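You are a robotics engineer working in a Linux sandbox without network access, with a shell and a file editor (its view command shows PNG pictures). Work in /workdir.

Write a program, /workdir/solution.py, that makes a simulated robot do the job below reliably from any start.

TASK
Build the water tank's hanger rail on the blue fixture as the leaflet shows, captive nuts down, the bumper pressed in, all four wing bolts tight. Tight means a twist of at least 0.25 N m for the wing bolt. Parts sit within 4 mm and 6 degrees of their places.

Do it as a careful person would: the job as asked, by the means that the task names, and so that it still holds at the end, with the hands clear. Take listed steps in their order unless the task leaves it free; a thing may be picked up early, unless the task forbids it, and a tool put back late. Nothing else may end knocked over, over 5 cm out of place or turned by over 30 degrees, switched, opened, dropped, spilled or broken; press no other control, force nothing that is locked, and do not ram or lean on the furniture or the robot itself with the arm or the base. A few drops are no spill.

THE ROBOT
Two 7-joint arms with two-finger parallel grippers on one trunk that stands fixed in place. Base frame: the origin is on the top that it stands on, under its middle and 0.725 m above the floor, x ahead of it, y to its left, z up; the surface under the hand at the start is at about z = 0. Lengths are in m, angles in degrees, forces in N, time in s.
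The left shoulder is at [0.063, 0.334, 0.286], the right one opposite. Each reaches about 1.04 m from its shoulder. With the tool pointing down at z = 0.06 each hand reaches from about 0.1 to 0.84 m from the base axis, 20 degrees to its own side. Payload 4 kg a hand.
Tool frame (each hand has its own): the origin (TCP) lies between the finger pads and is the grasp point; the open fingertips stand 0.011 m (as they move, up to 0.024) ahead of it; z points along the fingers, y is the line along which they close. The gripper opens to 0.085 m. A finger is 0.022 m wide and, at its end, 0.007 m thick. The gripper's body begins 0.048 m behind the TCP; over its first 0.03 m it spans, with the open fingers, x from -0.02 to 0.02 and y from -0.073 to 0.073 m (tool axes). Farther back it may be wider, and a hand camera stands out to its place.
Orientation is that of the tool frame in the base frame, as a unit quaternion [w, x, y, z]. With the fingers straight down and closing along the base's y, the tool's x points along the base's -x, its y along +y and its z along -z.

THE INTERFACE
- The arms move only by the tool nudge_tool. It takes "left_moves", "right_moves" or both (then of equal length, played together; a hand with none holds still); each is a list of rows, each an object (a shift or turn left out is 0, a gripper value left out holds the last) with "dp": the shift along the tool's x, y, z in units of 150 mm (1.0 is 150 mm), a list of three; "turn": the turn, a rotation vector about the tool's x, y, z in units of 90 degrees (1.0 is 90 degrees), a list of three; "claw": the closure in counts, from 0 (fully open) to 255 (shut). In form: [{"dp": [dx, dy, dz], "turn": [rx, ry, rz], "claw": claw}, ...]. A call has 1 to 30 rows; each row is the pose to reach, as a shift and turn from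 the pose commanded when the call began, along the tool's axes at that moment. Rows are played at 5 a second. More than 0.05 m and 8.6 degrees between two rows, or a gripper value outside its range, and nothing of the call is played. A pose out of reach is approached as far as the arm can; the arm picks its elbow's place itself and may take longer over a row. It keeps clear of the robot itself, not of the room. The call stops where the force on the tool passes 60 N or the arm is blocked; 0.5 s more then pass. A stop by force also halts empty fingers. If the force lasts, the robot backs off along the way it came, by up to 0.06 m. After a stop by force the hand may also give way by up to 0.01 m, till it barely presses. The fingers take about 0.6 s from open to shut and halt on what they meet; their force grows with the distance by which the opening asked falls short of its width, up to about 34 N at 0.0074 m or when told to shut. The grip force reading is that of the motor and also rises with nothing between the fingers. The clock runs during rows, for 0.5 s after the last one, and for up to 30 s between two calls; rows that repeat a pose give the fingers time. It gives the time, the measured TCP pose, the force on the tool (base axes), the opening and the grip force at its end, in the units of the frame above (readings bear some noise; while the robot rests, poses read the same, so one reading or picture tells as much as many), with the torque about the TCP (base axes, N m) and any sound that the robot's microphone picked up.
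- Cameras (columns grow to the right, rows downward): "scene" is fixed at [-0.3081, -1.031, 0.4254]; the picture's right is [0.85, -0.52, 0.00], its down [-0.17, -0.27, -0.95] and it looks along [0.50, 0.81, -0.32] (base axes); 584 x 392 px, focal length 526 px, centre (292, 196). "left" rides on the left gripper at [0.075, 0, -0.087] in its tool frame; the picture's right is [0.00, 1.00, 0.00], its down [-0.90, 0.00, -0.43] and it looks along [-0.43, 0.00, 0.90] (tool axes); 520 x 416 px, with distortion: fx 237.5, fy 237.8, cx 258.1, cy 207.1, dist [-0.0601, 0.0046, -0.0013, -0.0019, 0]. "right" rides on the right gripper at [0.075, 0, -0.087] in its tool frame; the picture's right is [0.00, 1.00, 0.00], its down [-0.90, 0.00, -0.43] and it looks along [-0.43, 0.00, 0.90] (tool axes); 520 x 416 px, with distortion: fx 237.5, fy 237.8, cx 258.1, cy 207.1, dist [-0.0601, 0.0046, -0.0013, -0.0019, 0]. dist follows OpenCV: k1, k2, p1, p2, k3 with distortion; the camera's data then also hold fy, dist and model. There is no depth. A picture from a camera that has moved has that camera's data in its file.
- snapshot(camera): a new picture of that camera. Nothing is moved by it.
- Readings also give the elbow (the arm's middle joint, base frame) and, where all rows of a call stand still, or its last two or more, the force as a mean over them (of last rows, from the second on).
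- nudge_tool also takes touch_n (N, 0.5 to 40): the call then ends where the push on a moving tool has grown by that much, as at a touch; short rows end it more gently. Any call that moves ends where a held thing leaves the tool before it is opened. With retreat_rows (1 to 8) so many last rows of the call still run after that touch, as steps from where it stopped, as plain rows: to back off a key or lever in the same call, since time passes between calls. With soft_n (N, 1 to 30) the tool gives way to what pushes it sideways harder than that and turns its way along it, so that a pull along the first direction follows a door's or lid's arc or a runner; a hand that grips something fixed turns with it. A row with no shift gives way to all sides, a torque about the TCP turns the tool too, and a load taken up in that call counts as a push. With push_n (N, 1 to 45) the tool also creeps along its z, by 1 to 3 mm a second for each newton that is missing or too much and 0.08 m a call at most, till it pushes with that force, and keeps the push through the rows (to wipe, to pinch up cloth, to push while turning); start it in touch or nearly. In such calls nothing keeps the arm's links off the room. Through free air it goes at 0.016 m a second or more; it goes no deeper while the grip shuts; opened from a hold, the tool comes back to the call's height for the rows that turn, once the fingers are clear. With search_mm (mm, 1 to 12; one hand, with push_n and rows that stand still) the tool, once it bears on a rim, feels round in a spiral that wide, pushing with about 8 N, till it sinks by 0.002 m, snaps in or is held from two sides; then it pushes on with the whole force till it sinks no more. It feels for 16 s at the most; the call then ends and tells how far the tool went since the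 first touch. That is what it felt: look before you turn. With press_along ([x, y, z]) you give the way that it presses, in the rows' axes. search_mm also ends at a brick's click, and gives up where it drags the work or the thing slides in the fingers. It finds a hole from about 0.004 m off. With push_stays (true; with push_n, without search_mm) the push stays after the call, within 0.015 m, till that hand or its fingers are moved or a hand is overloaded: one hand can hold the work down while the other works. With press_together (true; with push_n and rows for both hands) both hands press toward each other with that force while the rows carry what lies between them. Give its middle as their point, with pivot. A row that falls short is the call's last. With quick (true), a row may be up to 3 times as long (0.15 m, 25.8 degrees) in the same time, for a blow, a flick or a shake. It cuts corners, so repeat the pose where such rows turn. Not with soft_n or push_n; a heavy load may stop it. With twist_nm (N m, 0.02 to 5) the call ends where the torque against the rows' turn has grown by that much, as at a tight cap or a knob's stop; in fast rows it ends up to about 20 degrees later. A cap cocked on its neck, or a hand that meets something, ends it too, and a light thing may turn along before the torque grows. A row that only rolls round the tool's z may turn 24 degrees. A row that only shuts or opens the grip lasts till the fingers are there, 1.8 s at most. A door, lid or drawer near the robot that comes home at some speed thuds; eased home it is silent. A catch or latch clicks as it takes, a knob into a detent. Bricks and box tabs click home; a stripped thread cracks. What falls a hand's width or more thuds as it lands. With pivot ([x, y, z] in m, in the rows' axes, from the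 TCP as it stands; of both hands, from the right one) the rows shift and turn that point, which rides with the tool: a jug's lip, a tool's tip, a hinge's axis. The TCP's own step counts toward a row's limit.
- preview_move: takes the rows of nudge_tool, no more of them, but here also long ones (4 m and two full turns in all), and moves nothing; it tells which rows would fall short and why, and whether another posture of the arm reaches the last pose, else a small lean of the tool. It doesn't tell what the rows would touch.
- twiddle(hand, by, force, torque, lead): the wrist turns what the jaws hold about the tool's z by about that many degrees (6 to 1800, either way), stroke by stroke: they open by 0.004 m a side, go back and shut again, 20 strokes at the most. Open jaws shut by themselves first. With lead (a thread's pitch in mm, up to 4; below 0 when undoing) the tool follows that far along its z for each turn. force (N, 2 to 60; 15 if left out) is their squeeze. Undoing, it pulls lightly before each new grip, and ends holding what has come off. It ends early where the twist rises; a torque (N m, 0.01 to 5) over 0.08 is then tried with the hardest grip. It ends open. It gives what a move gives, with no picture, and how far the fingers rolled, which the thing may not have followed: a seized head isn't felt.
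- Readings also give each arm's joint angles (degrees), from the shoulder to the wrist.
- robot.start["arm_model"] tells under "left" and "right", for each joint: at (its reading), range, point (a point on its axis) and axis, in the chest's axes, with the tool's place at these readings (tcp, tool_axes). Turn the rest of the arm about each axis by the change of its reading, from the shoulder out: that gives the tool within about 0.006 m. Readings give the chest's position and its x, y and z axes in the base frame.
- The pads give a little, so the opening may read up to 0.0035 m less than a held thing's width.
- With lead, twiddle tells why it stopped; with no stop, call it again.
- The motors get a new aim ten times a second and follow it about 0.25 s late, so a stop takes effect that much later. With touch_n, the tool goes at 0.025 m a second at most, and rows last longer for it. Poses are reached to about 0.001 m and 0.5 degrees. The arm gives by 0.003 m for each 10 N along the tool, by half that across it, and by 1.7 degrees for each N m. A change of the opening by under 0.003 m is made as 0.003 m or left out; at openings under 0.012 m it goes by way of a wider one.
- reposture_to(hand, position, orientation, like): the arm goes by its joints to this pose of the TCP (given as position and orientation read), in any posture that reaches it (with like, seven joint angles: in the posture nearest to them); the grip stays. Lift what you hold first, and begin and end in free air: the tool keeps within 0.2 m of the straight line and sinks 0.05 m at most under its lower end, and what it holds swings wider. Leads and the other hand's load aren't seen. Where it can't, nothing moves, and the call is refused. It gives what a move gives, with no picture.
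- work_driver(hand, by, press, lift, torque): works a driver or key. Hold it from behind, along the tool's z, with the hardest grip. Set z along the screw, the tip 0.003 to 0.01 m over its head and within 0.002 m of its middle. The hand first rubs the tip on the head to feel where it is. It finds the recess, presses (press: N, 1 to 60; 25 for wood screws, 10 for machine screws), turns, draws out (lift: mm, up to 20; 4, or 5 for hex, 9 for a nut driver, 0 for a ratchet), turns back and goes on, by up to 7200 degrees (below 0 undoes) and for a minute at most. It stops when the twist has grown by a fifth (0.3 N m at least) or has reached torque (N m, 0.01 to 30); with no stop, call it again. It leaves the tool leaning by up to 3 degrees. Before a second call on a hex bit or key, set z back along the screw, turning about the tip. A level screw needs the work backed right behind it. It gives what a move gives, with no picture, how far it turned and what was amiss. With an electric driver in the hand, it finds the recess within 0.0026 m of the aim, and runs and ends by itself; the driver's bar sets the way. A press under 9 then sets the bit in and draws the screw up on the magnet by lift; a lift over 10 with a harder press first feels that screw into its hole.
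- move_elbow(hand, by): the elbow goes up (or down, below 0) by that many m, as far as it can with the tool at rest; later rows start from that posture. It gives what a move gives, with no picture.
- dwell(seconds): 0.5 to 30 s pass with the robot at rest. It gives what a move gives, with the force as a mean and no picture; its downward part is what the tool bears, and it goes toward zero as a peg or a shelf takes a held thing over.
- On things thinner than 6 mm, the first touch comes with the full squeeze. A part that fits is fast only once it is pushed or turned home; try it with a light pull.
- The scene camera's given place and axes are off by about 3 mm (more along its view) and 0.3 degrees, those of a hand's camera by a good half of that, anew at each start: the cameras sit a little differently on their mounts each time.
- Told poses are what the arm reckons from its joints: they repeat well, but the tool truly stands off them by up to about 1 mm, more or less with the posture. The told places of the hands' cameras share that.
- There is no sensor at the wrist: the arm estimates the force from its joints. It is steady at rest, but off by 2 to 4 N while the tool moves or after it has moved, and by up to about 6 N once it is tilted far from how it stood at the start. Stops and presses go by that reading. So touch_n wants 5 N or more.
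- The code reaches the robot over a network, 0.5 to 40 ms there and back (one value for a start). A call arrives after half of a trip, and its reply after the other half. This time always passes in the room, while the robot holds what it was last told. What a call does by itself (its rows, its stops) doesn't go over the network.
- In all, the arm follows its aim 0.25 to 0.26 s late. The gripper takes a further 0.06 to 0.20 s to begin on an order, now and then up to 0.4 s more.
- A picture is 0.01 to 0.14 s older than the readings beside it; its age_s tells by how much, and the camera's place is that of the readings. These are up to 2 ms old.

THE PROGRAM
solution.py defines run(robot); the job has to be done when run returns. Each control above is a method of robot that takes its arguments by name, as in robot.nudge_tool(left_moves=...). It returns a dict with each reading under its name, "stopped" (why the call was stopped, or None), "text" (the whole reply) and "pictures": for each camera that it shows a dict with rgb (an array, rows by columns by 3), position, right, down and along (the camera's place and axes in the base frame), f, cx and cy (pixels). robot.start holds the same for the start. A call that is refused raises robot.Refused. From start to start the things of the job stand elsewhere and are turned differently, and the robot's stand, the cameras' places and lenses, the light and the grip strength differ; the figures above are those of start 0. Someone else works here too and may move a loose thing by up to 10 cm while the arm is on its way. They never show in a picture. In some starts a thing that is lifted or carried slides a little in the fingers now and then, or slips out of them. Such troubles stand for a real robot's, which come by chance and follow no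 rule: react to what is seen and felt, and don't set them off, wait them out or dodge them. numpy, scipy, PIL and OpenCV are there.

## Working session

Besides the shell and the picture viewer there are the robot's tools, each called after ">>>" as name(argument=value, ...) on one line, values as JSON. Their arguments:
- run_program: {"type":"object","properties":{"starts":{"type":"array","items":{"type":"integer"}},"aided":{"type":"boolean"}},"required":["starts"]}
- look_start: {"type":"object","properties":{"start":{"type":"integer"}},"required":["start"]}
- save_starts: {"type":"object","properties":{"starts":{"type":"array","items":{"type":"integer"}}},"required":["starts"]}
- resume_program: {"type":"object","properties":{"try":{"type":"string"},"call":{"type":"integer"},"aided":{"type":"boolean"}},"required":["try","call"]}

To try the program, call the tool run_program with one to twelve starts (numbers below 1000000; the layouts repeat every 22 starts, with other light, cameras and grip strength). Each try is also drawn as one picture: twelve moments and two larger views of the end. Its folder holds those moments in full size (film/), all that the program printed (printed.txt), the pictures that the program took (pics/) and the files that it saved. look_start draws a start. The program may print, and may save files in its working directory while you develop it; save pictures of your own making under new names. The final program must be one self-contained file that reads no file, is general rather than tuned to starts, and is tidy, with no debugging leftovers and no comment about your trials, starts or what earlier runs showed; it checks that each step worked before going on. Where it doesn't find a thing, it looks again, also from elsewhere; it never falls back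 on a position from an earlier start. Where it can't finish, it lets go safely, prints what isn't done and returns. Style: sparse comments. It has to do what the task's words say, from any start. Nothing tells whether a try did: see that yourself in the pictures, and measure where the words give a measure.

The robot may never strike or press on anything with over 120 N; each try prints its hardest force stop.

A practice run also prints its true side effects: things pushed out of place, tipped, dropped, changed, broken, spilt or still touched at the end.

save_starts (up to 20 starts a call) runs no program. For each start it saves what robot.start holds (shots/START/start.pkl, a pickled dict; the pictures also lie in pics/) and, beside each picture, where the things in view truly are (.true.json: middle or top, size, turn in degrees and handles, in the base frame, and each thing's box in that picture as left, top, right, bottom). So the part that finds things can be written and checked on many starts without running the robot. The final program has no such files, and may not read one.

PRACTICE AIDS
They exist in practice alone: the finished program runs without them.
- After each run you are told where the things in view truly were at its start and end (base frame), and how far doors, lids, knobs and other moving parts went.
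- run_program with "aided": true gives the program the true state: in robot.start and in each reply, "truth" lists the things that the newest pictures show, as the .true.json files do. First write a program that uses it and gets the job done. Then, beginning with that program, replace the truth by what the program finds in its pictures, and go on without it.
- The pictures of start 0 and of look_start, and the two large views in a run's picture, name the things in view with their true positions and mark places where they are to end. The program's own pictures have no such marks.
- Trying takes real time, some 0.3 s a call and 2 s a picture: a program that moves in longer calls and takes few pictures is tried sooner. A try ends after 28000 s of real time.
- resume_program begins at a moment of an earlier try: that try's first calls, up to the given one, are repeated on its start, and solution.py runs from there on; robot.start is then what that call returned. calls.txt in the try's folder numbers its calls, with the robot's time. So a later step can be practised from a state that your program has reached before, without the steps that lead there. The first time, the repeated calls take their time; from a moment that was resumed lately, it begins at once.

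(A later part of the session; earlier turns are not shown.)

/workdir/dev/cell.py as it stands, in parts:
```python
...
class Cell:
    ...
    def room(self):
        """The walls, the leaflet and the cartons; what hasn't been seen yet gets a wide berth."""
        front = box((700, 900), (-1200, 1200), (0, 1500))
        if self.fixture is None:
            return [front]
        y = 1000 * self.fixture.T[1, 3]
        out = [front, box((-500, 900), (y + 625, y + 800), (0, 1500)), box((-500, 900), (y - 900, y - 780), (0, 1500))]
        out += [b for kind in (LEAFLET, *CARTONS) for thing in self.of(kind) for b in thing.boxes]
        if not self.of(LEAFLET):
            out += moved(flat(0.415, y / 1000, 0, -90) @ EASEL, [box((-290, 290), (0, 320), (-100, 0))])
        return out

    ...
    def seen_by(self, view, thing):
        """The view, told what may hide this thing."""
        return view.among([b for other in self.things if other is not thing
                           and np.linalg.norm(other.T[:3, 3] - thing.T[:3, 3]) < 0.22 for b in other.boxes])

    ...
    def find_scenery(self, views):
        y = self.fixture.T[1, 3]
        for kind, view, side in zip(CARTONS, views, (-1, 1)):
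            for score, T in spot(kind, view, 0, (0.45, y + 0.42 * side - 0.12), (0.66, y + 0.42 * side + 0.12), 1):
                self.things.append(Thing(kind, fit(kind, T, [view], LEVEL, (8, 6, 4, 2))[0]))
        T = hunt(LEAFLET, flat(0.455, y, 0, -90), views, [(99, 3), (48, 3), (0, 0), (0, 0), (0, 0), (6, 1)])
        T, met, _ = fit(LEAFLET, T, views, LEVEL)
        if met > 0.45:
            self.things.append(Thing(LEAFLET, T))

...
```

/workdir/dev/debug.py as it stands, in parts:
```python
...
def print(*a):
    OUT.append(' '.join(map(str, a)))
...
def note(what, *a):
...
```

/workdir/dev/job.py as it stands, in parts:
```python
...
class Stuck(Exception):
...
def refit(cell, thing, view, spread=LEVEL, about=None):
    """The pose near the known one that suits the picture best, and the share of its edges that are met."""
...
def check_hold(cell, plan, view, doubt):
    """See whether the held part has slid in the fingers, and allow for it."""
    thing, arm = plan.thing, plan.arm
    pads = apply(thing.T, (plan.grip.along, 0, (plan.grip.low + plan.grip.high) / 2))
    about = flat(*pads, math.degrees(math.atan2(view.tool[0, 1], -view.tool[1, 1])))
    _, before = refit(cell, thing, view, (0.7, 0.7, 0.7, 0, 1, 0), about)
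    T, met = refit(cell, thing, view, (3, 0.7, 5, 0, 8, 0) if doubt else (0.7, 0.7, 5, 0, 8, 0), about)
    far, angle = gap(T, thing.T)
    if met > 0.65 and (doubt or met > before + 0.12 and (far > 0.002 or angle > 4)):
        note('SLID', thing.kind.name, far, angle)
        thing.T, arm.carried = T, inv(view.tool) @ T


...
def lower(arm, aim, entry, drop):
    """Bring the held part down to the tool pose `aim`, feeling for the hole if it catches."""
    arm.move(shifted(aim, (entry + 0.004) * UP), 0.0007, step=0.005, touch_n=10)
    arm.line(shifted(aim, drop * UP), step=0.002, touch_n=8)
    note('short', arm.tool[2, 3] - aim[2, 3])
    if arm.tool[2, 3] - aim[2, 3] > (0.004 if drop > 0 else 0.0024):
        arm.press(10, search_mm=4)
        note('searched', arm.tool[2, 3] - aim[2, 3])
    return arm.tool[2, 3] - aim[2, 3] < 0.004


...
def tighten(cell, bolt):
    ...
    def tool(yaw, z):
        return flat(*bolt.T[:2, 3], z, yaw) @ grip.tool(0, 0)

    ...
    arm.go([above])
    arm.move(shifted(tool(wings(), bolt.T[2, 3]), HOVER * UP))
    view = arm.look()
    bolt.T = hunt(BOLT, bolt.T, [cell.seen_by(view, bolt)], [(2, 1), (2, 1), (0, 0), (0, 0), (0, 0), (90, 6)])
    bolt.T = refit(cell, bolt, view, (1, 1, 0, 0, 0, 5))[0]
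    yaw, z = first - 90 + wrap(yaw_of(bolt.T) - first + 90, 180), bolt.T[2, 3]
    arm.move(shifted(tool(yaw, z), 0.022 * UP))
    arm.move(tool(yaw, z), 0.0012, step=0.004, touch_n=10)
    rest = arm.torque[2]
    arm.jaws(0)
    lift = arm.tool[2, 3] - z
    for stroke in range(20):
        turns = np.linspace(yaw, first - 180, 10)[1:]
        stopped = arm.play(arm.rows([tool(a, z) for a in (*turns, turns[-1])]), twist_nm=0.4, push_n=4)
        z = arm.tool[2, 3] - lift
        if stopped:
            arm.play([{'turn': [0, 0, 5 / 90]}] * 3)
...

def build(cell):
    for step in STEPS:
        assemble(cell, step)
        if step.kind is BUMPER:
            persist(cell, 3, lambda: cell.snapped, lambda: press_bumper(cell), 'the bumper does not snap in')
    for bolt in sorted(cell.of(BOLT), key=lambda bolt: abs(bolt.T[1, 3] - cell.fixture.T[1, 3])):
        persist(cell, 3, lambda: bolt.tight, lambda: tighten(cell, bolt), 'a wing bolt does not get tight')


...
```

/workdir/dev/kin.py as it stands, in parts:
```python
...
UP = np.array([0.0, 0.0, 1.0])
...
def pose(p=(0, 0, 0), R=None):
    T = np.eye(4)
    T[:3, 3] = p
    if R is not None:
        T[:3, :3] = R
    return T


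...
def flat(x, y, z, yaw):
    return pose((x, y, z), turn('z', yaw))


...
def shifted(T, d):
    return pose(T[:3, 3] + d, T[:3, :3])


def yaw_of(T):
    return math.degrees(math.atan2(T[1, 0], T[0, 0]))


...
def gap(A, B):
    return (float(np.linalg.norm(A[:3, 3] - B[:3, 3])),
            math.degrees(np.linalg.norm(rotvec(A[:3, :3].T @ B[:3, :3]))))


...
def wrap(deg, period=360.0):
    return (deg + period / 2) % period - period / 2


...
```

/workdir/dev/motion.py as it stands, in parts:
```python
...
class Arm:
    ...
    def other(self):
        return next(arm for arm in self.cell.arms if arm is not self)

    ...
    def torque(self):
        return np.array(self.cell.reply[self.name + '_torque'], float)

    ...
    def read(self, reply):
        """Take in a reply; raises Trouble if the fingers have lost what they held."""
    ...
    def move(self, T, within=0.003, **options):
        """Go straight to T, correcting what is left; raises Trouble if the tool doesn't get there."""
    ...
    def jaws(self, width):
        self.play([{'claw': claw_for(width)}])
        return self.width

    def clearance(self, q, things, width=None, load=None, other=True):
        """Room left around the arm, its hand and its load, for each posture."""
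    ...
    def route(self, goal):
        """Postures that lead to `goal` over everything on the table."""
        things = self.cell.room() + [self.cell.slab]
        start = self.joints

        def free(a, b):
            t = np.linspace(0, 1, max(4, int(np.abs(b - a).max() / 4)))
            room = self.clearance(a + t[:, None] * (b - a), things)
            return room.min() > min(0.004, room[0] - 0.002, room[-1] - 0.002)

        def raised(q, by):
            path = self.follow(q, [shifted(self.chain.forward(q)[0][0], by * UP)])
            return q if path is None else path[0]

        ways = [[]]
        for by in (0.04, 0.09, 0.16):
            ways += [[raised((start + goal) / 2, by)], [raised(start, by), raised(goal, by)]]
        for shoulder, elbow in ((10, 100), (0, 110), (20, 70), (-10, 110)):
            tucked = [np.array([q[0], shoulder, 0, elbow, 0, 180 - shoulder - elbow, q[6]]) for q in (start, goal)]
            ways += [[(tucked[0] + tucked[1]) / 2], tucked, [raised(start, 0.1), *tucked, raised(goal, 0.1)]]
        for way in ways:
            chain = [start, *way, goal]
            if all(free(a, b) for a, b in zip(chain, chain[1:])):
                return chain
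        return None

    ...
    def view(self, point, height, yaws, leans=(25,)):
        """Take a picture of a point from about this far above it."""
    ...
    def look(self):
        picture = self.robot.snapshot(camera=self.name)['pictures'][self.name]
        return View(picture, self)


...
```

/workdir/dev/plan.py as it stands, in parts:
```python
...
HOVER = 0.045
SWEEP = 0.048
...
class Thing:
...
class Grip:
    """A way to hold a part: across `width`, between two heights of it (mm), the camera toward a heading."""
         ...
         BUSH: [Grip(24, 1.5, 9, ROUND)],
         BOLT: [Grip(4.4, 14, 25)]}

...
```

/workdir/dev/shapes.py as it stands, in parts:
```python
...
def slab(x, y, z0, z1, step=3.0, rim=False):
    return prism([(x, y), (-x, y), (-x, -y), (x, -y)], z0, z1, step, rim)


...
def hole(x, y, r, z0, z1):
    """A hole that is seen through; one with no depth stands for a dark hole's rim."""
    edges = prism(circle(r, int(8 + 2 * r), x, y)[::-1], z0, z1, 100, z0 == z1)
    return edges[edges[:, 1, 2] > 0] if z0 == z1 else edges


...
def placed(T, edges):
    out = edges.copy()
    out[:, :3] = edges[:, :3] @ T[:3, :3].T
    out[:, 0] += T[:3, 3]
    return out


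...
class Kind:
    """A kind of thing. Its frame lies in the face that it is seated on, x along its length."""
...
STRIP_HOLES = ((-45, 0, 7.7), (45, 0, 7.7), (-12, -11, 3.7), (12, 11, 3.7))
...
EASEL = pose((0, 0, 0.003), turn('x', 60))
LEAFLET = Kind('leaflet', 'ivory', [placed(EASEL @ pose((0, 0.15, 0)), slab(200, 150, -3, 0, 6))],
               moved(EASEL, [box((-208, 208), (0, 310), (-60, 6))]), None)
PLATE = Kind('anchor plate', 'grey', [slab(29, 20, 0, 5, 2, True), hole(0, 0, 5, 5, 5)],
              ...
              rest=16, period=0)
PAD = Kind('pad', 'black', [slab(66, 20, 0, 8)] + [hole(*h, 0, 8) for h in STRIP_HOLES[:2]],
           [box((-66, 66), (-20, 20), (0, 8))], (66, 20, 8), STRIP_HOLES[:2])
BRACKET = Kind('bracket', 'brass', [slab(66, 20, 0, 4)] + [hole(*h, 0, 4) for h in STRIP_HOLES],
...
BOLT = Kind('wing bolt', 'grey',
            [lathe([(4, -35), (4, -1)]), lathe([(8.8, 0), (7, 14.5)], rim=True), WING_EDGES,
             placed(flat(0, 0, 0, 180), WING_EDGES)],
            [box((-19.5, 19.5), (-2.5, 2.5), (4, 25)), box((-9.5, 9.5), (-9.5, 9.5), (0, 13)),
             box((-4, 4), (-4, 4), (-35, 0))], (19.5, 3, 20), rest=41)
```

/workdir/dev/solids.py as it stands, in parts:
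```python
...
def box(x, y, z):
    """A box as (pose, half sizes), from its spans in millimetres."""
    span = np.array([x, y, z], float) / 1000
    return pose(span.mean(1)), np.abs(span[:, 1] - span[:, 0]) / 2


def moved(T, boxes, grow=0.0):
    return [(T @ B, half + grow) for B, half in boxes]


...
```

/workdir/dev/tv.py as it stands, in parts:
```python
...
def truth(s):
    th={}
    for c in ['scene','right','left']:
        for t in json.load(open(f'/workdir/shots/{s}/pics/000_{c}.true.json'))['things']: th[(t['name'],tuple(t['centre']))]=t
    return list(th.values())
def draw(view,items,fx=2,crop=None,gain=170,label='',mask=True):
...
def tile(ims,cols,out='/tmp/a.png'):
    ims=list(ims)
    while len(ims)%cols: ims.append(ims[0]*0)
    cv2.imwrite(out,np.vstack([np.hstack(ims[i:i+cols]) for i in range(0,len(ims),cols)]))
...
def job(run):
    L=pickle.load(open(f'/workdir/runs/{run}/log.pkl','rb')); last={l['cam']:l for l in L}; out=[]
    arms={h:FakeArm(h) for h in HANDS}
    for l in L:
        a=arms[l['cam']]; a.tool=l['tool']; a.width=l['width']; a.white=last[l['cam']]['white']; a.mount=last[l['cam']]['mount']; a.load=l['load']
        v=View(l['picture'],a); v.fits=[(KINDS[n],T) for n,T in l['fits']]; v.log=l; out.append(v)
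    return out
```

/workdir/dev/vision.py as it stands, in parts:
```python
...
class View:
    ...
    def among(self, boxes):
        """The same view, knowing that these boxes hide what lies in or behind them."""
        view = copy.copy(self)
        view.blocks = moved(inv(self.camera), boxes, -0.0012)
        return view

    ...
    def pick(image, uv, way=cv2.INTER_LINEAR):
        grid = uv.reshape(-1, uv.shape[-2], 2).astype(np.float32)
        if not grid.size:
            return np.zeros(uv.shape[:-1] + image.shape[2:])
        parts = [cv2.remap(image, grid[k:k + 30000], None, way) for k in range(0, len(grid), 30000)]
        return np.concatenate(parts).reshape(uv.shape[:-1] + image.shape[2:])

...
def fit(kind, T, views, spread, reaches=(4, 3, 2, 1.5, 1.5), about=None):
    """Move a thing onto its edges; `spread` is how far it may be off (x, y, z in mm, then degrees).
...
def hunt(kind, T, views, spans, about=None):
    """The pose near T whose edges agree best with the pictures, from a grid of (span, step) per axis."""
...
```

View /tmp/a.png

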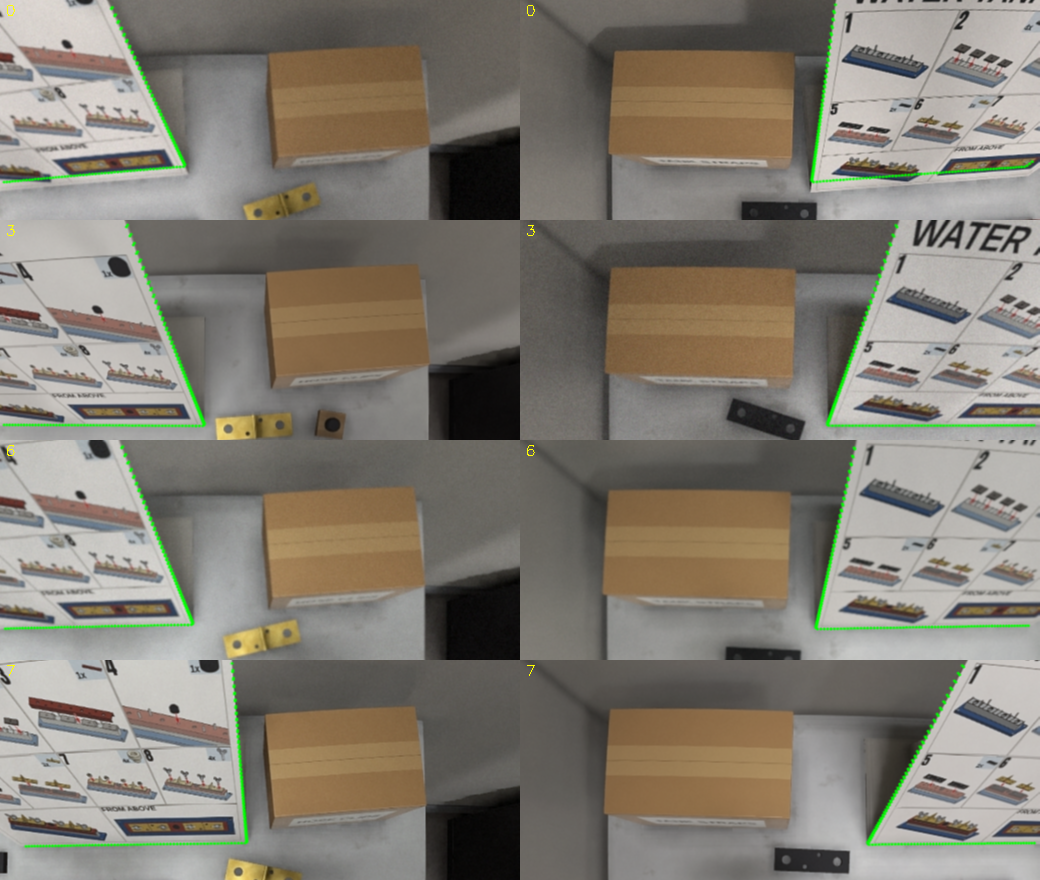

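```bash
cd /workdir; for s in 0 1 8; do echo "== $s"; grep -n -B7 -A3 SLIPPED runs/025_start$s/out.txt | cut -c1-260; done; grep -c SLID runs/025_start*/out.txt; grep -B2 -h SLID runs/025_start*/out.txt | grep -v '^--' | cut -c1-170 | head -70
```

```text
== 0
398-  c349 t688 nudge l  p[185.6, -440.3, 127.5] f[-0.0, 1.0, 0.0] m[-0.17, -0.01, 0.19] w20.1 g0  
399-* [c350 p59] refit wing bolt (184.7 -445.0 41.0|65.2 t0.0) d(0.9 0.9 0.0|0.0 0.0 -0.4) met 0.83 n117 truth-est[-0.7 -1.0 0.0 y1]
400-  c351 t689 nudge l  p[187.4, -440.5, 106.8] f[-1.0, -0.0, 0.0] m[-0.02, 0.05, 0.1] w20.1 g0  
401-  c352 t691 nudge l {'touch_n': 10} p[187.1, -439.7, 78.7] f[-1.0, 0.0, 1.0] m[-0.13, -0.09, 0.23] w20.1 g0  
402-  c353 t692 nudge l {'touch_n': 10} p[187.3, -440.0, 83.0] f[-0.0, 1.0, -1.0] m[-0.21, 0.03, 0.08] w20.1 g0  
403-  c354 t693 nudge l  p[187.2, -439.9, 82.5] f[-0.0, 1.0, -1.0] m[-0.22, 0.04, 0.08] w4.4 g31  
404-  c355 t695 nudge l  p[187.3, -439.5, 127.5] f[0.0, -0.0, -0.0] m[0.07, 0.18, 0.06] w0.0 g27 STOP stopped in row 4 (left hand): the held thing left the tool 
405:* [c355 p59] SLIPPED wing bolt (187.3 -439.5 127.5|-114.9 t157.7)
406-* [c355 p59] TROUBLE a wing bolt slipped from the fingers
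407-* checkpoint 355
408-  c356 t696 nudge l  p[187.2, -439.3, 139.3] f[-0.0, 0.0, -1.0] m[0.11, -0.07, 0.1] w0.0 g27 STOP stopped in row 1 (left hand): the held thing left the tool 
== 1
146-  c151 t346 nudge r  p[340.4, -184.1, 63.9] f[0.0, 0.0, 1.0] m[-0.19, -0.06, 0.08] w40.7 g0  
147-  c152 t348 nudge r {'touch_n': 10} p[341.8, -184.2, 42.2] f[0.0, 0.0, 0.0] m[-0.11, -0.19, 0.2] w40.7 g0  
148-  c153 t349 nudge r  p[341.8, -184.2, 42.2] f[0.0, 0.0, 1.0] m[-0.12, -0.17, 0.2] w22.8 g39  
149-  c154 t350 nudge r  p[341.5, -184.2, 87.2] f[1.0, 1.0, -2.0] m[-0.09, -0.06, 0.0] w22.8 g39  
150-  c155 t351 nudge r  p[341.1, -184.3, 151.2] f[0.0, 2.0, -2.0] m[-0.21, -0.1, -0.07] w22.8 g39  
151-  heard key 'thud'
152-  c156 t353 repos r  p[327.8, 58.2, 165.7] f[-3.0, 3.0, -2.0] m[-0.3, -0.49, 0.1] w0.0 g26 STOP stopped (right hand): the held thing left the tool heard: thud|stopped (right hand): the held thing left the tool; the commanded pose is now the measured one
153:* [c156 p29] SLIPPED bumper (327.8 58.2 165.7|90.3 t179.7)
154-* [c156 p29] TROUBLE a bumper slipped from the fingers
155-* checkpoint 156
156-  c157 t358 repos r  p[319.5, -480.4, 305.5] f[0.0, 2.0, -0.0] m[-0.35, -0.06, 0.01] w0.0 g26  
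== 8
76-  c94 t258 nudge l  p[164.5, 129.0, 89.6] f[-0.0, 1.0, -0.0] m[-0.1, -0.15, 0.18] w56.5 g0  
77-* [c95 p20] refit anchor plate (165.2 131.4 25.0|90.1 t0.0) d(0.1 -0.1 0.0|0.0 0.0 -0.0) met 0.99 n140 truth-est[0.8 -0.4 -0.2 y-0]
78-  c96 t259 nudge l  p[165.5, 128.2, 66.1] f[1.0, 1.0, 0.0] m[-0.21, 0.03, 0.06] w56.5 g0  
79-  c97 t261 nudge l {'touch_n': 10} p[165.3, 128.8, 45.0] f[0.0, 1.0, -0.0] m[-0.22, 0.03, 0.09] w56.5 g0  
80-  c98 t262 nudge l  p[165.3, 128.8, 44.9] f[0.0, 1.0, -0.0] m[-0.21, 0.05, 0.08] w40.0 g38  
81-  c99 t263 nudge l  p[165.0, 129.0, 90.4] f[-0.0, -1.0, -1.0] m[-0.07, -0.13, 0.11] w40.0 g39  
82-  c100 t264 nudge l  p[165.4, 128.0, 141.8] f[1.0, 1.0, 1.0] m[-0.25, 0.12, 0.09] w0.0 g31 STOP stopped in row 3 (left hand): the held thing left the tool 
83:* [c100 p20] SLIPPED anchor plate (165.4 128.0 141.8|-90.1 t168.4)
84-* [c100 p20] TROUBLE a anchor plate slipped from the fingers
85-* checkpoint 100
86-  c101 t272 repos l  p[194.0, 131.1, 189.1] f[-0.0, 0.0, -1.0] m[-0.17, -0.03, 0.05] w0.0 g32  
runs/025_start0/out.txt:3
runs/025_start1/out.txt:1
runs/025_start10/out.txt:0
runs/025_start11/out.txt:2
runs/025_start2/out.txt:2
runs/025_start3/out.txt:0
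runs/025_start4/out.txt:1
runs/025_start5/out.txt:2
runs/025_start6/out.txt:0
runs/025_start7/out.txt:2
runs/025_start8/out.txt:0
runs/025_start9/out.txt:1
* [c163 p30] refit bumper (209.3 -183.6 93.9|15.0 t0.2) d(-0.3 0.4 0.4|0.1 -0.1 0.0) met 0.59 n17 
* [c163 p30] refit bumper (210.1 -183.5 94.2|14.8 t7.0) d(0.5 0.5 0.7|5.1 -5.1 0.0) met 0.75 n16 
* [c163 p30] SLID bumper 0.0009 7.1591
* [c185 p33] refit pad (211.0 -274.0 94.4|89.8 t0.5) d(0.7 -0.0 -0.5|0.6 -0.0 -0.0) met 0.60 n73 truth-est[-1.0 -2.0 -0.4 y0]
* [c185 p33] refit pad (210.2 -273.4 89.9|89.8 t2.3) d(-0.1 0.6 -5.0|2.4 -0.0 -0.0) met 0.92 n72 truth-est[-0.2 -2.5 4.1 y0]
* [c185 p33] SLID pad 0.0050 2.4099
* [c205 p36] refit pad (209.2 -93.7 92.5|90.2 t0.4) d(-1.1 0.3 -1.1|-0.4 -0.0 -0.0) met 0.70 n69 truth-est[0.8 -1.3 1.5 y-0]
* [c205 p36] refit pad (210.2 -93.1 89.1|90.2 t2.5) d(-0.1 0.9 -4.5|2.5 0.0 -0.0) met 0.96 n72 truth-est[-0.2 -1.8 4.9 y-0]
* [c205 p36] SLID pad 0.0046 2.4513
* [c59 p15] refit anchor plate (209.7 348.6 88.5|90.4 t0.5) d(0.3 -0.0 -0.4|0.8 0.0 0.0) met 0.47 n67 truth-est[-0.7 1.4 -4.7 y-0]
* [c59 p15] refit anchor plate (209.0 348.4 82.9|90.4 t0.2) d(-0.5 -0.1 -5.9|0.5 0.0 -0.0) met 0.81 n95 truth-est[0.0 1.5 0.8 y-0]
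* [c59 p15] SLID anchor plate 0.0059 0.4646
* [c161 p30] refit bumper (209.9 -184.8 94.4|179.7 t0.3) d(-0.1 -0.3 0.3|-0.0 0.0 0.0) met 0.59 n17 
* [c161 p30] refit bumper (210.5 -184.0 95.8|179.4 t7.9) d(0.5 0.5 1.7|5.6 -5.6 0.0) met 0.76 n17 
* [c161 p30] SLID bumper 0.0018 7.8927
* [c344 p56] refit bush (209.6 -319.2 106.0|45.0 t0.3) d(-0.7 0.4 0.1|0.3 -0.2 0.0) met 0.78 n41 truth-est[1.4 -0.8 -0.5 y-4]
* [c344 p56] refit bush (209.6 -318.9 107.4|44.9 t6.5) d(-0.7 0.7 1.5|5.7 -3.3 0.0) met 0.94 n47 truth-est[1.3 -1.1 -1.9 y-4]
* [c344 p56] SLID bush 0.0018 6.5334
* [c158 p30] refit bumper (209.8 214.7 94.4|104.9 t0.4) d(-0.0 0.2 -0.0|-0.0 -0.0 -0.0) met 0.48 n15 
* [c158 p30] refit bumper (212.1 214.6 91.7|104.5 t14.2) d(2.3 0.1 -2.7|-0.0 -14.6 -0.0) met 1.00 n13 
* [c158 p30] SLID bumper 0.0035 14.5620
* [c185 p33] refit pad (210.4 304.2 93.6|89.9 t0.3) d(0.8 -0.1 -0.1|-0.2 0.0 0.0) met 0.63 n51 truth-est[-0.4 1.8 0.4 y0]
* [c185 p33] refit pad (209.3 305.4 91.1|89.9 t3.8) d(-0.2 1.1 -2.6|-3.8 0.0 0.0) met 0.93 n60 truth-est[0.6 0.3 2.9 y0]
* [c185 p33] SLID pad 0.0028 3.7528
* [c165 p30] refit bumper (209.9 212.6 92.4|0.1 t0.1) d(0.6 -0.7 -1.2|0.0 -0.0 0.0) met 0.56 n16 
* [c165 p30] refit bumper (206.8 212.7 92.0|0.1 t18.6) d(-2.5 -0.6 -1.6|-0.0 18.7 0.0) met 1.00 n13 
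* [c165 p30] SLID bumper 0.0030 18.7002
* [c385 p66] refit wing bolt (210.4 -319.9 125.2|74.9 t0.3) d(-0.2 -0.2 -0.1|-0.2 0.1 -0.0) met 0.69 n29 truth-est[-1.4 -0.1 -0.2 y0]
* [c385 p66] refit wing bolt (210.4 -322.7 132.1|74.9 t8.9) d(-0.2 -3.0 6.8|-8.6 2.3 0.0) met 0.95 n44 truth-est[-1.2 3.4 -7.2 y0]
* [c385 p66] SLID wing bolt 0.0075 8.9233
* [c393 p67] refit wing bolt (211.1 -319.3 127.1|74.9 t0.3) d(-0.2 0.3 0.1|-0.0 0.0 0.0) met 0.67 n46 truth-est[-0.1 4.3 -5.1 y0]
* [c393 p67] refit wing bolt (212.5 -314.8 120.6|74.9 t3.6) d(1.3 4.7 -6.4|3.3 -0.9 -0.0) met 0.82 n33 truth-est[-1.6 -0.5 1.4 y0]
* [c393 p67] SLID wing bolt 0.0081 3.4023
* [c158 p30] refit bumper (210.9 214.5 93.9|-0.2 t0.2) d(-0.3 0.4 -0.9|0.1 -0.2 0.0) met 0.67 n15 
* [c158 p30] refit bumper (211.7 214.5 94.2|-0.3 t6.1) d(0.5 0.3 -0.5|1.6 -6.0 0.0) met 0.93 n15 
* [c158 p30] SLID bumper 0.0008 6.2488
* [c380 p63] refit wing bolt (210.9 260.0 126.5|44.7 t0.2) d(-0.1 0.1 0.0|-0.1 0.1 0.0) met 0.61 n59 truth-est[-0.9 -1.0 0.5 y0]
* [c380 p63] refit wing bolt (214.1 261.7 122.4|44.7 t9.7) d(3.0 1.8 -4.1|6.9 -7.0 0.0) met 0.73 n65 truth-est[-4.7 -3.3 4.5 y0]
* [c380 p63] SLID wing bolt 0.0054 9.8860
* [c159 p30] refit bumper (211.3 213.7 93.4|0.2 t0.2) d(0.9 -0.4 -0.8|0.0 -0.0 -0.0) met 0.75 n16 
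* [c159 p30] refit bumper (210.3 213.1 92.4|0.1 t6.1) d(-0.0 -1.1 -1.8|-5.8 1.5 0.0) met 1.00 n15 
* [c159 p30] SLID bumper 0.0021 5.9765
```

```bash
cd /workdir; cat > /tmp/c.py <<'E'
exec(open('/workdir/dev/tv.py').read())
ims=[]
for r,i in [(0,33),(0,36),(2,33),(1,15),(0,30),(5,66),(7,63),(11,56)]:
    v=job('025_start%d'%r)[i]
    ims.append(draw(v,v.fits[:1],2,((260,250),300,190),label='%d p%d'%(r,i),mask=False,gain=230))
tile(ims,3)
E
python3 /tmp/c.py; sed -n '/p33\] SLID/,+10p' runs/025_start0/out.txt | cut -c1-200; grep -n SLID runs/025_start*/out.txt | cut -c1-90
```

```text
* [c185 p33] SLID pad 0.0050 2.4099
  c186 t415 nudge l {'touch_n': 10} p[210.8, -274.3, 102.6] f[-0.0, -0.0, 1.0] m[0.0, 0.13, 0.07] w38.4 g34  
  c187 t416 nudge l {'touch_n': 10} p[210.3, -273.9, 103.0] f[0.0, -2.0, 0.0] m[0.29, 0.15, 0.01] w38.4 g33  
  c188 t418 nudge l {'touch_n': 8} p[210.6, -273.3, 91.8] f[1.0, 2.0, 1.0] m[0.03, 0.15, -0.02] w38.4 g33 STOP stopped in row 9 (left hand): the force on the tool changed by as much as was asked 
* [c188 p33] short 0.0127
  c189 t423 nudge l {'push_n': 10, 'search_mm': 4} p[209.9, -272.8, 74.4] f[1.0, 1.0, 2.0] m[0.32, 0.27, 0.19] w38.4 g33 STOP stopped in row 3 (left hand): it sank and bears again, or is held from two
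* [c189 p33] searched -0.0047
  c190 t424 nudge l  p[209.9, -272.7, 74.3] f[2.0, 1.0, 2.0] m[0.18, 0.28, 0.16] w48.8 g0  
  c191 t425 nudge l  p[210.1, -272.7, 119.3] f[1.0, 1.0, -1.0] m[-0.09, 0.37, 0.01] w48.8 g0  
* [c192 p34] refit pad (209.8 -273.9 47.4|89.8 t0.5) d(-0.4 0.7 -1.6|-0.5 0.0 -0.1) met 0.99 n115 truth-est[0.2 -1.1 1.6 y0]
* checkpoint 192
runs/025_start0/out.txt:159:* [c163 p30] SLID bumper 0.0009 7.1591
runs/025_start0/out.txt:189:* [c185 p33] SLID pad 0.0050 2.4099
runs/025_start0/out.txt:215:* [c205 p36] SLID pad 0.0046 2.4513
runs/025_start1/out.txt:35:* [c59 p15] SLID anchor plate 0.0059 0.4646
runs/025_start11/out.txt:157:* [c161 p30] SLID bumper 0.0018 7.8927
runs/025_start11/out.txt:382:* [c344 p56] SLID bush 0.0018 6.5334
runs/025_start2/out.txt:154:* [c158 p30] SLID bumper 0.0035 14.5620
runs/025_start2/out.txt:189:* [c185 p33] SLID pad 0.0028 3.7528
runs/025_start4/out.txt:161:* [c165 p30] SLID bumper 0.0030 18.7002
runs/025_start5/out.txt:436:* [c385 p66] SLID wing bolt 0.0075 8.9233
runs/025_start5/out.txt:449:* [c393 p67] SLID wing bolt 0.0081 3.4023
runs/025_start7/out.txt:155:* [c158 p30] SLID bumper 0.0008 6.2488
runs/025_start7/out.txt:432:* [c380 p63] SLID wing bolt 0.0054 9.8860
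runs/025_start9/out.txt:156:* [c159 p30] SLID bumper 0.0021 5.9765
```

View /tmp/a.png

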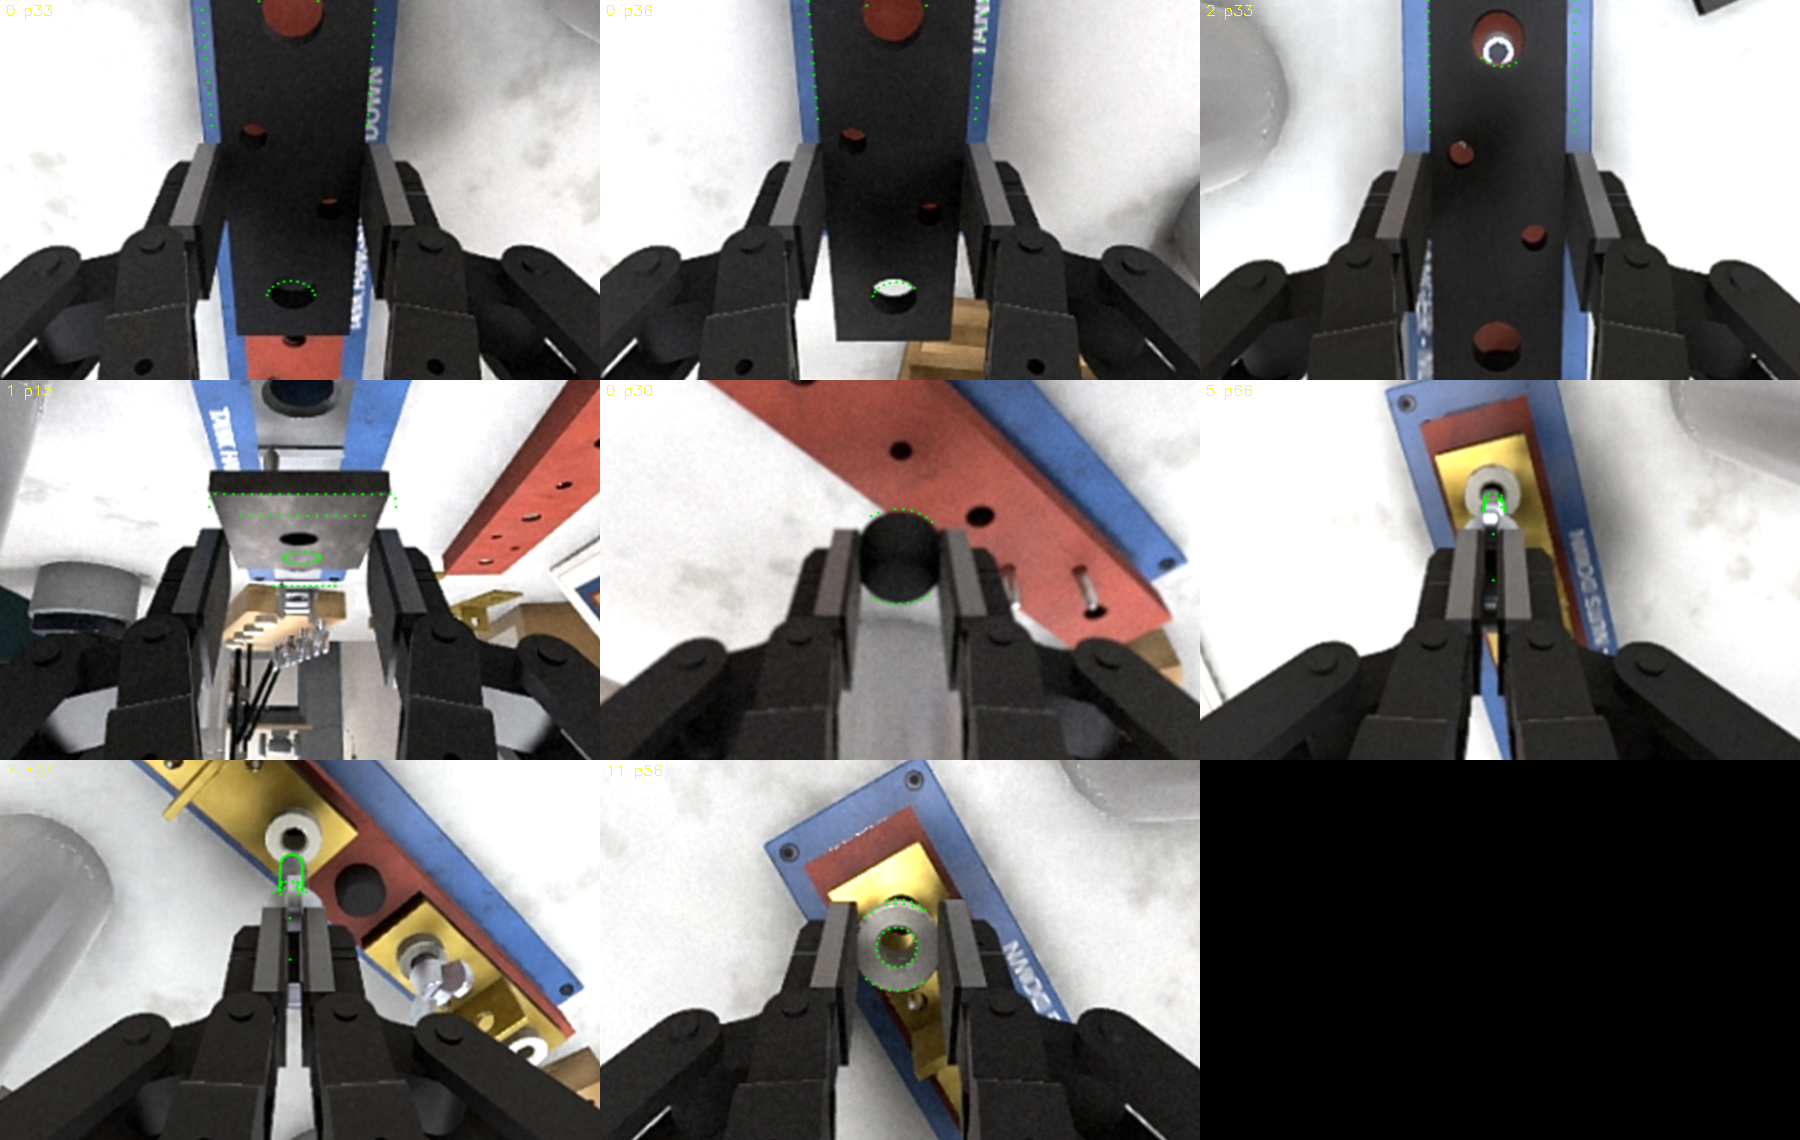

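```bash
cd /workdir; cat > /tmp/c.py <<'E'
exec(open('/workdir/dev/tv.py').read())
seen=set()
for t in truth(0):
    if t['name'] not in seen: print(t); seen.add(t['name'])
for r in (0,2,3,4,5):
    V=job('025_start%d'%r)
    for i,v in enumerate(V):
        for k,T in v.fits[:1]:
            if k is PAD:
                o=[]
                for w in (19,19.5,20):
                    K=Kind('pad', 'black', [slab(66, w, 0, 8)] + [hole(*h, 0, 8) for h in STRIP_HOLES[:2]],PAD.boxes,None)
                    T2,met,n=fit(K,T,[v],(1,1,0,0,0,1)); o.append('%.2f'%met)
                print(r,i,'z%.0f'%(T[2,3]*1000),'held' if v.log['load'] else '',o)
E
python3 /tmp/c.py
```

```text
{'name': 'welded anchor plate', 'centre': [0.092, 0.114, 0.021], 'size': [0.058, 0.04, 0.018], 'yaw': -99.0, 'tilt': 0, 'foot_top_z': [0.013, 0.03]}
{'name': 'channel rail', 'centre': [0.355, -0.212, 0.009], 'size': [0.34, 0.05, 0.018], 'yaw': -86.0, 'tilt': 0, 'foot_top_z': [0.0, 0.018], 'box': [-9, -25, 250, 50]}
{'name': 'rubber pad', 'centre': [0.347, 0.109, 0.004], 'size': [0.132, 0.04, 0.008], 'yaw': -91.0, 'tilt': 0, 'foot_top_z': [0.0, 0.008], 'box': [309, -22, 416, 23]}
{'name': 'strap bracket', 'centre': [0.285, -0.484, 0.017], 'size': [0.132, 0.04, 0.034], 'yaw': -83.0, 'tilt': 0, 'foot_top_z': [0.0, 0.034]}
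{'name': 'flanged bush', 'centre': [0.128, -0.421, 0.03], 'size': [0.024, 0.024, 0.019], 'yaw': -114.0, 'tilt': 0, 'foot_top_z': [0.02, 0.039]}
{'name': 'wing bolt', 'centre': [0.184, -0.446, 0.036], 'size': [0.039, 0.019, 0.06], 'yaw': -114.0, 'tilt': 0, 'foot_top_z': [0.006, 0.066]}
0 32 z0  ['0.77', '0.81', '0.89']
0 33 z94 held ['0.93', '0.66', '0.60']
0 34 z47  ['0.75', '0.88', '0.98']
0 35 z0  ['0.78', '0.87', '0.89']
0 36 z92 held ['0.89', '0.96', '0.64']
0 37 z47  ['0.62', '0.86', '0.99']
2 32 z0  ['0.90', '0.91', '0.95']
2 33 z94 held ['0.94', '0.90', '0.63']
2 34 z48  ['0.87', '0.90', '0.96']
2 35 z0  ['0.71', '0.97', '0.99']
2 36 z95 held ['0.78', '0.48', '0.70']
2 37 z49  ['0.71', '0.98', '0.99']
3 32 z0  ['0.74', '0.96', '0.98']
3 33 z94 held ['0.79', '0.97', '0.88']
3 34 z49  ['0.79', '0.94', '0.99']
3 35 z0  ['0.70', '0.98', '0.98']
3 36 z93 held ['0.67', '0.95', '0.85']
3 37 z49  ['0.69', '0.96', '0.98']
4 32 z0  ['0.59', '0.78', '0.95']
4 33 z94 held ['0.74', '0.81', '0.92']
4 34 z50  ['0.71', '0.94', '0.98']
4 35 z0  ['0.58', '0.94', '0.94']
4 36 z93 held ['0.60', '0.85', '0.81']
4 37 z50  ['0.73', '0.96', '0.99']
5 34 z0  ['0.63', '0.93', '0.97']
5 35 z93 held ['0.71', '0.99', '0.92']
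5 36 z50  ['0.70', '0.98', '0.98']
5 37 z0  ['0.67', '0.91', '0.86']
5 38 z0  ['0.72', '0.96', '0.96']
5 39 z0  ['0.70', '0.92', '0.98']
5 40 z0  ['0.69', '0.97', '0.99']
5 41 z0  ['0.64', '0.93', '1.00']
5 42 z93 held ['0.63', '0.90', '0.78']
5 43 z50  ['0.66', '1.00', '1.00']
```

```bash
cd /workdir; python3 - <<'E'
import re
def sub(f,a,b,n=1):
    s=open(f'dev/{f}.py').read(); assert a in s,(f,a); open(f'dev/{f}.py','w').write(s.replace(a,b) if n==0 else s.replace(a,b,n))
sub('vision',"""        grid = uv.reshape(-1, uv.shape[-2], 2).astype(np.float32)
        if not grid.size:
            return np.zeros(uv.shape[:-1] + image.shape[2:])
""","""        if not uv.size:
            return np.zeros(uv.shape[:-1] + image.shape[2:])
        grid = uv.reshape(-1, uv.shape[-2], 2).astype(np.float32)
""")
sub('shapes',"""LEAFLET = Kind('leaflet', 'ivory', [placed(EASEL @ pose((0, 0.15, 0)), slab(200, 150, -3, 0, 6))],
               moved(EASEL, [box((-208, 208), (0, 310), (-60, 6))]), None)""",
"""LEAFLET = Kind('leaflet', 'ivory', [placed(EASEL @ pose((0, 0.149, 0)), slab(210, 149, -3, 0, 6))],
               moved(EASEL, [box((-216, 216), (0, 305), (-60, 5))]), None)""")
sub('shapes',"""PAD = Kind('pad', 'black', [slab(66, 20, 0, 8)] + [hole(*h, 0, 8) for h in STRIP_HOLES[:2]],
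           [box((-66, 66), (-20, 20), (0, 8))], (66, 20, 8), STRIP_HOLES[:2])""",
"""PAD, SQUEEZED_PAD = (Kind('pad', 'black', [slab(66, y, 0, 8)] + [hole(*h, 0, 8) for h in STRIP_HOLES[:2]],
                          [box((-66, 66), (-20, 20), (0, 8))], (66, 20, 8), STRIP_HOLES[:2]) for y in (20, 19.3))""")
sub('cell',"T = hunt(LEAFLET, flat(0.455, y, 0, -90), views, [(99, 3), (48, 3),","T = hunt(LEAFLET, flat(0.44, y, 0, -90), views, [(120, 3), (60, 3),")
sub('cell',"moved(flat(0.415, y / 1000, 0, -90) @ EASEL, [box((-290, 290), (0, 320), (-100, 0))])","moved(flat(0.41, y / 1000, 0, -90) @ EASEL, [box((-300, 300), (0, 310), (-100, 0))])")
sub('motion',"""        things = self.cell.room() + [self.cell.slab]
        start = self.joints

        def free(a, b):
            t = np.linspace(0, 1, max(4, int(np.abs(b - a).max() / 4)))
            room = self.clearance(a + t[:, None] * (b - a), things)
            return room.min() > min(0.004, room[0] - 0.002, room[-1] - 0.002)
""","""        walls = self.cell.room()
        start = self.joints

        def free(a, b):
            t = np.linspace(0, 1, max(4, int(np.abs(b - a).max() / 3)))
            rooms = (self.clearance(a + t[:, None] * (b - a), things)
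                     for things in (walls + [self.cell.slab], moved(np.eye(4), walls, 0.025)))
            return all(room.min() > min(0.004, room[0] - 0.002, room[-1] - 0.002) for room in rooms)
""")
sub('plan',"Grip(4.4, 14, 25)","Grip(4.4, 15.5, 25)")
sub('job',"""    _, before = refit(cell, thing, view, (0.7, 0.7, 0.7, 0, 1, 0), about)
    T, met = refit(cell, thing, view, (3, 0.7, 5, 0, 8, 0) if doubt else (0.7, 0.7, 5, 0, 8, 0), about)
    far, angle = gap(T, thing.T)
    if met > 0.65 and (doubt or met > before + 0.12 and (far > 0.002 or angle > 4)):
""","""    shown = Thing(SQUEEZED_PAD, thing.T) if thing.kind is PAD else thing
    _, before = refit(cell, shown, view, (0.7, 0.7, 0.7, 0, 1, 0), about)
    T, met = refit(cell, shown, view, (3, 0.7, 5, 0, 5, 0) if doubt else (0.7, 0.7, 5, 0, 1, 0), about)
    far, angle = gap(T, thing.T)
    if met > 0.7 and (met > before + 0.08 if doubt else met > before + 0.2 and far > 0.0025 and thing.kind is not BOLT):
""")
sub('cell',"""        return view.among([b for other in self.things if other is not thing
""","""        return view.among([b for other in self.things if other.T is not thing.T
""")
sub('job',"    return arm.tool[2, 3] - aim[2, 3] < 0.004\n","    return arm.tool[2, 3] - aim[2, 3] < np.clip(entry - 0.003, 0.004, 0.009)\n")
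s=open('dev/job.py').read()
a=s.index("    rest = arm.torque[2]"); b=s.index("def build(cell)")
s=s[:a]+'''    try:
        for stroke in range(22):
            arm.jaws(0)
            stopped = arm.roll(yaw - (first - 180), twist_nm=0.4, push_n=4)
            z = arm.tool[2, 3] - tool(0, 0)[2, 3] * 0
            if stopped:
                arm.roll(5, rest=2)
                note('twist', arm.torque[2], z, stroke)
                if arm.torque[2] > 0.5:
                    break
            yaw = first - 90 + wrap(yaw_of(arm.tool) - first + 90)
            if yaw < first - 170:
                arm.jaws(SWEEP)
                arm.roll(yaw - first)
                yaw = first
                arm.move(tool(yaw, z), 0.001)
    finally:
        arm.jaws(grip.wide)
    bolt.T = flat(*bolt.T[:2, 3], z, yaw_of(arm.tool))
    arm.move(shifted(arm.tool, HOVER * UP), step=0.015)
    refit(cell, bolt, arm.look(), (1, 1, 3, 0, 0, 5))


'''+s[b:]
open('dev/job.py','w').write(s)
E
grep -n -A45 'p7[0-9]\] refit wing bolt' runs/025_start9/out.txt | tail -62 | cut -c1-230 | head -60
```

```text
521:* [c460 p70] refit wing bolt (209.3 169.4 78.0|134.9 t0.0) d(-0.1 0.0 0.0|0.0 0.0 -0.2) met 0.82 n112 truth-est[-0.3 -0.4 0.0 y0]
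522-  c461 t981 nudge r  p[209.6, 169.7, 138.6] f[-1.0, -0.0, 2.0] m[0.1, -0.23, 0.15] w19.9 g0  
523-  c462 t982 nudge r {'touch_n': 10} p[209.4, 168.7, 116.7] f[1.0, -0.0, 2.0] m[0.09, 0.15, 0.1] w19.9 g0  
524-  c463 t984 nudge r  p[209.7, 169.0, 116.7] f[2.0, 1.0, 2.0] m[0.1, 0.11, 0.08] w4.6 g29  
525-  c464 t988 nudge r {'twist_nm': 0.4, 'push_n': 4} p[208.7, 169.6, 116.0] f[1.0, -2.0, 3.0] m[0.33, 0.1, -0.03] w4.6 g29  
526-  c465 t992 nudge r  p[209.1, 169.6, 115.2] f[0.0, -2.0, 1.0] m[0.33, 0.27, 0.02] w47.6 g0  
527-  c466 t994 nudge r  p[209.1, 169.7, 116.1] f[-0.0, -1.0, 5.0] m[0.25, 0.09, -0.01] w4.6 g28  
528-  c467 t999 nudge r {'twist_nm': 0.4, 'push_n': 4} p[209.8, 169.4, 115.4] f[0.0, 0.0, 3.0] m[0.25, 0.42, -0.02] w4.6 g28  
529-  c468 t1003 nudge r  p[209.4, 169.1, 114.6] f[2.0, -1.0, 1.0] m[0.4, 0.38, -0.1] w47.9 g0  
530-  c469 t1004 nudge r  p[209.5, 169.3, 115.5] f[1.0, -1.0, 2.0] m[0.4, 0.24, -0.16] w4.6 g29  
531-  c470 t1011 nudge r {'twist_nm': 0.4, 'push_n': 4} p[209.5, 169.5, 114.7] f[2.0, -0.0, 3.0] m[0.04, 0.49, -0.04] w4.6 g29  
532-  c471 t1016 nudge r  p[208.6, 169.4, 113.2] f[3.0, -0.0, 2.0] m[0.2, 0.52, -0.1] w47.6 g0  
533-  c472 t1017 nudge r  p[208.8, 169.2, 114.4] f[2.0, -0.0, 5.0] m[0.28, 0.34, -0.13] w4.6 g28  
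534-  c473 t1024 nudge r {'twist_nm': 0.4, 'push_n': 4} p[210.2, 169.1, 113.7] f[-0.0, 1.0, 3.0] m[0.0, 0.13, 0.06] w4.6 g29  
535-  c474 t1029 nudge r  p[208.8, 169.1, 112.5] f[0.0, 1.0, 2.0] m[-0.13, 0.1, -0.2] w47.9 g0  
536-  c475 t1030 nudge r  p[208.7, 169.3, 113.9] f[2.0, -0.0, 2.0] m[0.15, 0.32, -0.23] w4.6 g29  
537-  c476 t1039 nudge r {'twist_nm': 0.4, 'push_n': 4} p[210.4, 169.0, 113.2] f[2.0, -1.0, 5.0] m[0.36, 0.03, -0.14] w4.6 g29  
538-  c477 t1043 nudge r  p[208.7, 169.7, 111.8] f[1.0, -2.0, -0.0] m[0.33, 0.22, -0.14] w47.6 g0  
539-  c478 t1044 nudge r  p[208.6, 169.7, 112.7] f[1.0, -0.0, 3.0] m[0.02, 0.21, -0.17] w4.6 g29  
540-  c479 t1053 nudge r {'twist_nm': 0.4, 'push_n': 4} p[210.5, 168.9, 111.9] f[3.0, 1.0, 4.0] m[0.27, 0.38, -0.03] w4.6 g28  
541-  c480 t1058 nudge r  p[208.3, 169.9, 111.3] f[0.0, -0.0, -0.0] m[0.08, 0.14, -0.11] w48.3 g0  
542-  c481 t1059 nudge r  p[208.4, 170.1, 111.8] f[0.0, -1.0, 2.0] m[0.34, 0.09, -0.08] w4.6 g29  
543-  c482 t1065 nudge r {'twist_nm': 0.4, 'push_n': 4} p[211.0, 169.1, 111.1] f[3.0, -1.0, 3.0] m[-0.06, 0.3, -0.07] w4.6 g29  
544-  c483 t1069 nudge r  p[207.0, 169.7, 110.0] f[0.0, -1.0, 0.0] m[0.25, 0.1, 0.02] w47.9 g0  
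545-  c484 t1070 nudge r  p[206.8, 170.0, 111.8] f[-0.0, -1.0, 4.0] m[0.25, 0.0, -0.02] w4.6 g28  
546-  c485 nudge_tool REFUSED row 1 steps farther than a row can; nothing moved
547-Stopped: row 1 steps farther than a row can; nothing moved
548-  c486 t1071 nudge r  p[206.8, 170.9, 131.3] f[3.0, 7.0, -14.0] m[0.42, 0.4, -0.14] w4.6 g29  
549-  c487 t1072 nudge r  p[206.3, 172.0, 140.6] f[1.0, 10.0, -19.0] m[0.37, 0.21, -0.16] w4.9 g30  
550-  c488 t1074 repos r  p[294.5, 99.0, 154.3] f[2.0, -2.0, 0.0] m[0.26, 0.4, -0.05] w0.0 g26 STOP stopped (right hand): the held thing left the tool stopped (right hand): the held thing left the tool; the commanded pose is now t
551-  c489 t1077 repos r  p[355.6, -382.6, 306.1] f[1.0, 0.0, 1.0] m[0.28, 0.29, -0.11] w0.0 g26  
552-Traceback (most recent call last):
553-  File "solution.py", line 1656, in run
554-    else: _run(robot)
555-          ~~~~^^^^^^^
556-  File "solution.py", line 1568, in run
557-    undone = left_undone(cell)
558-  File "solution.py", line 1557, in left_undone
559-    return out + [f'{loose} x wing bolt not tight'] * (loose > 0)
560-                 ~~~~~~~~~~~~~~~~~~~~~~~~~~~~~~~~~~~^~~~~~~~~~~~~
561-TypeError: can't multiply sequence by non-int of type 'numpy.bool'
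562-
```

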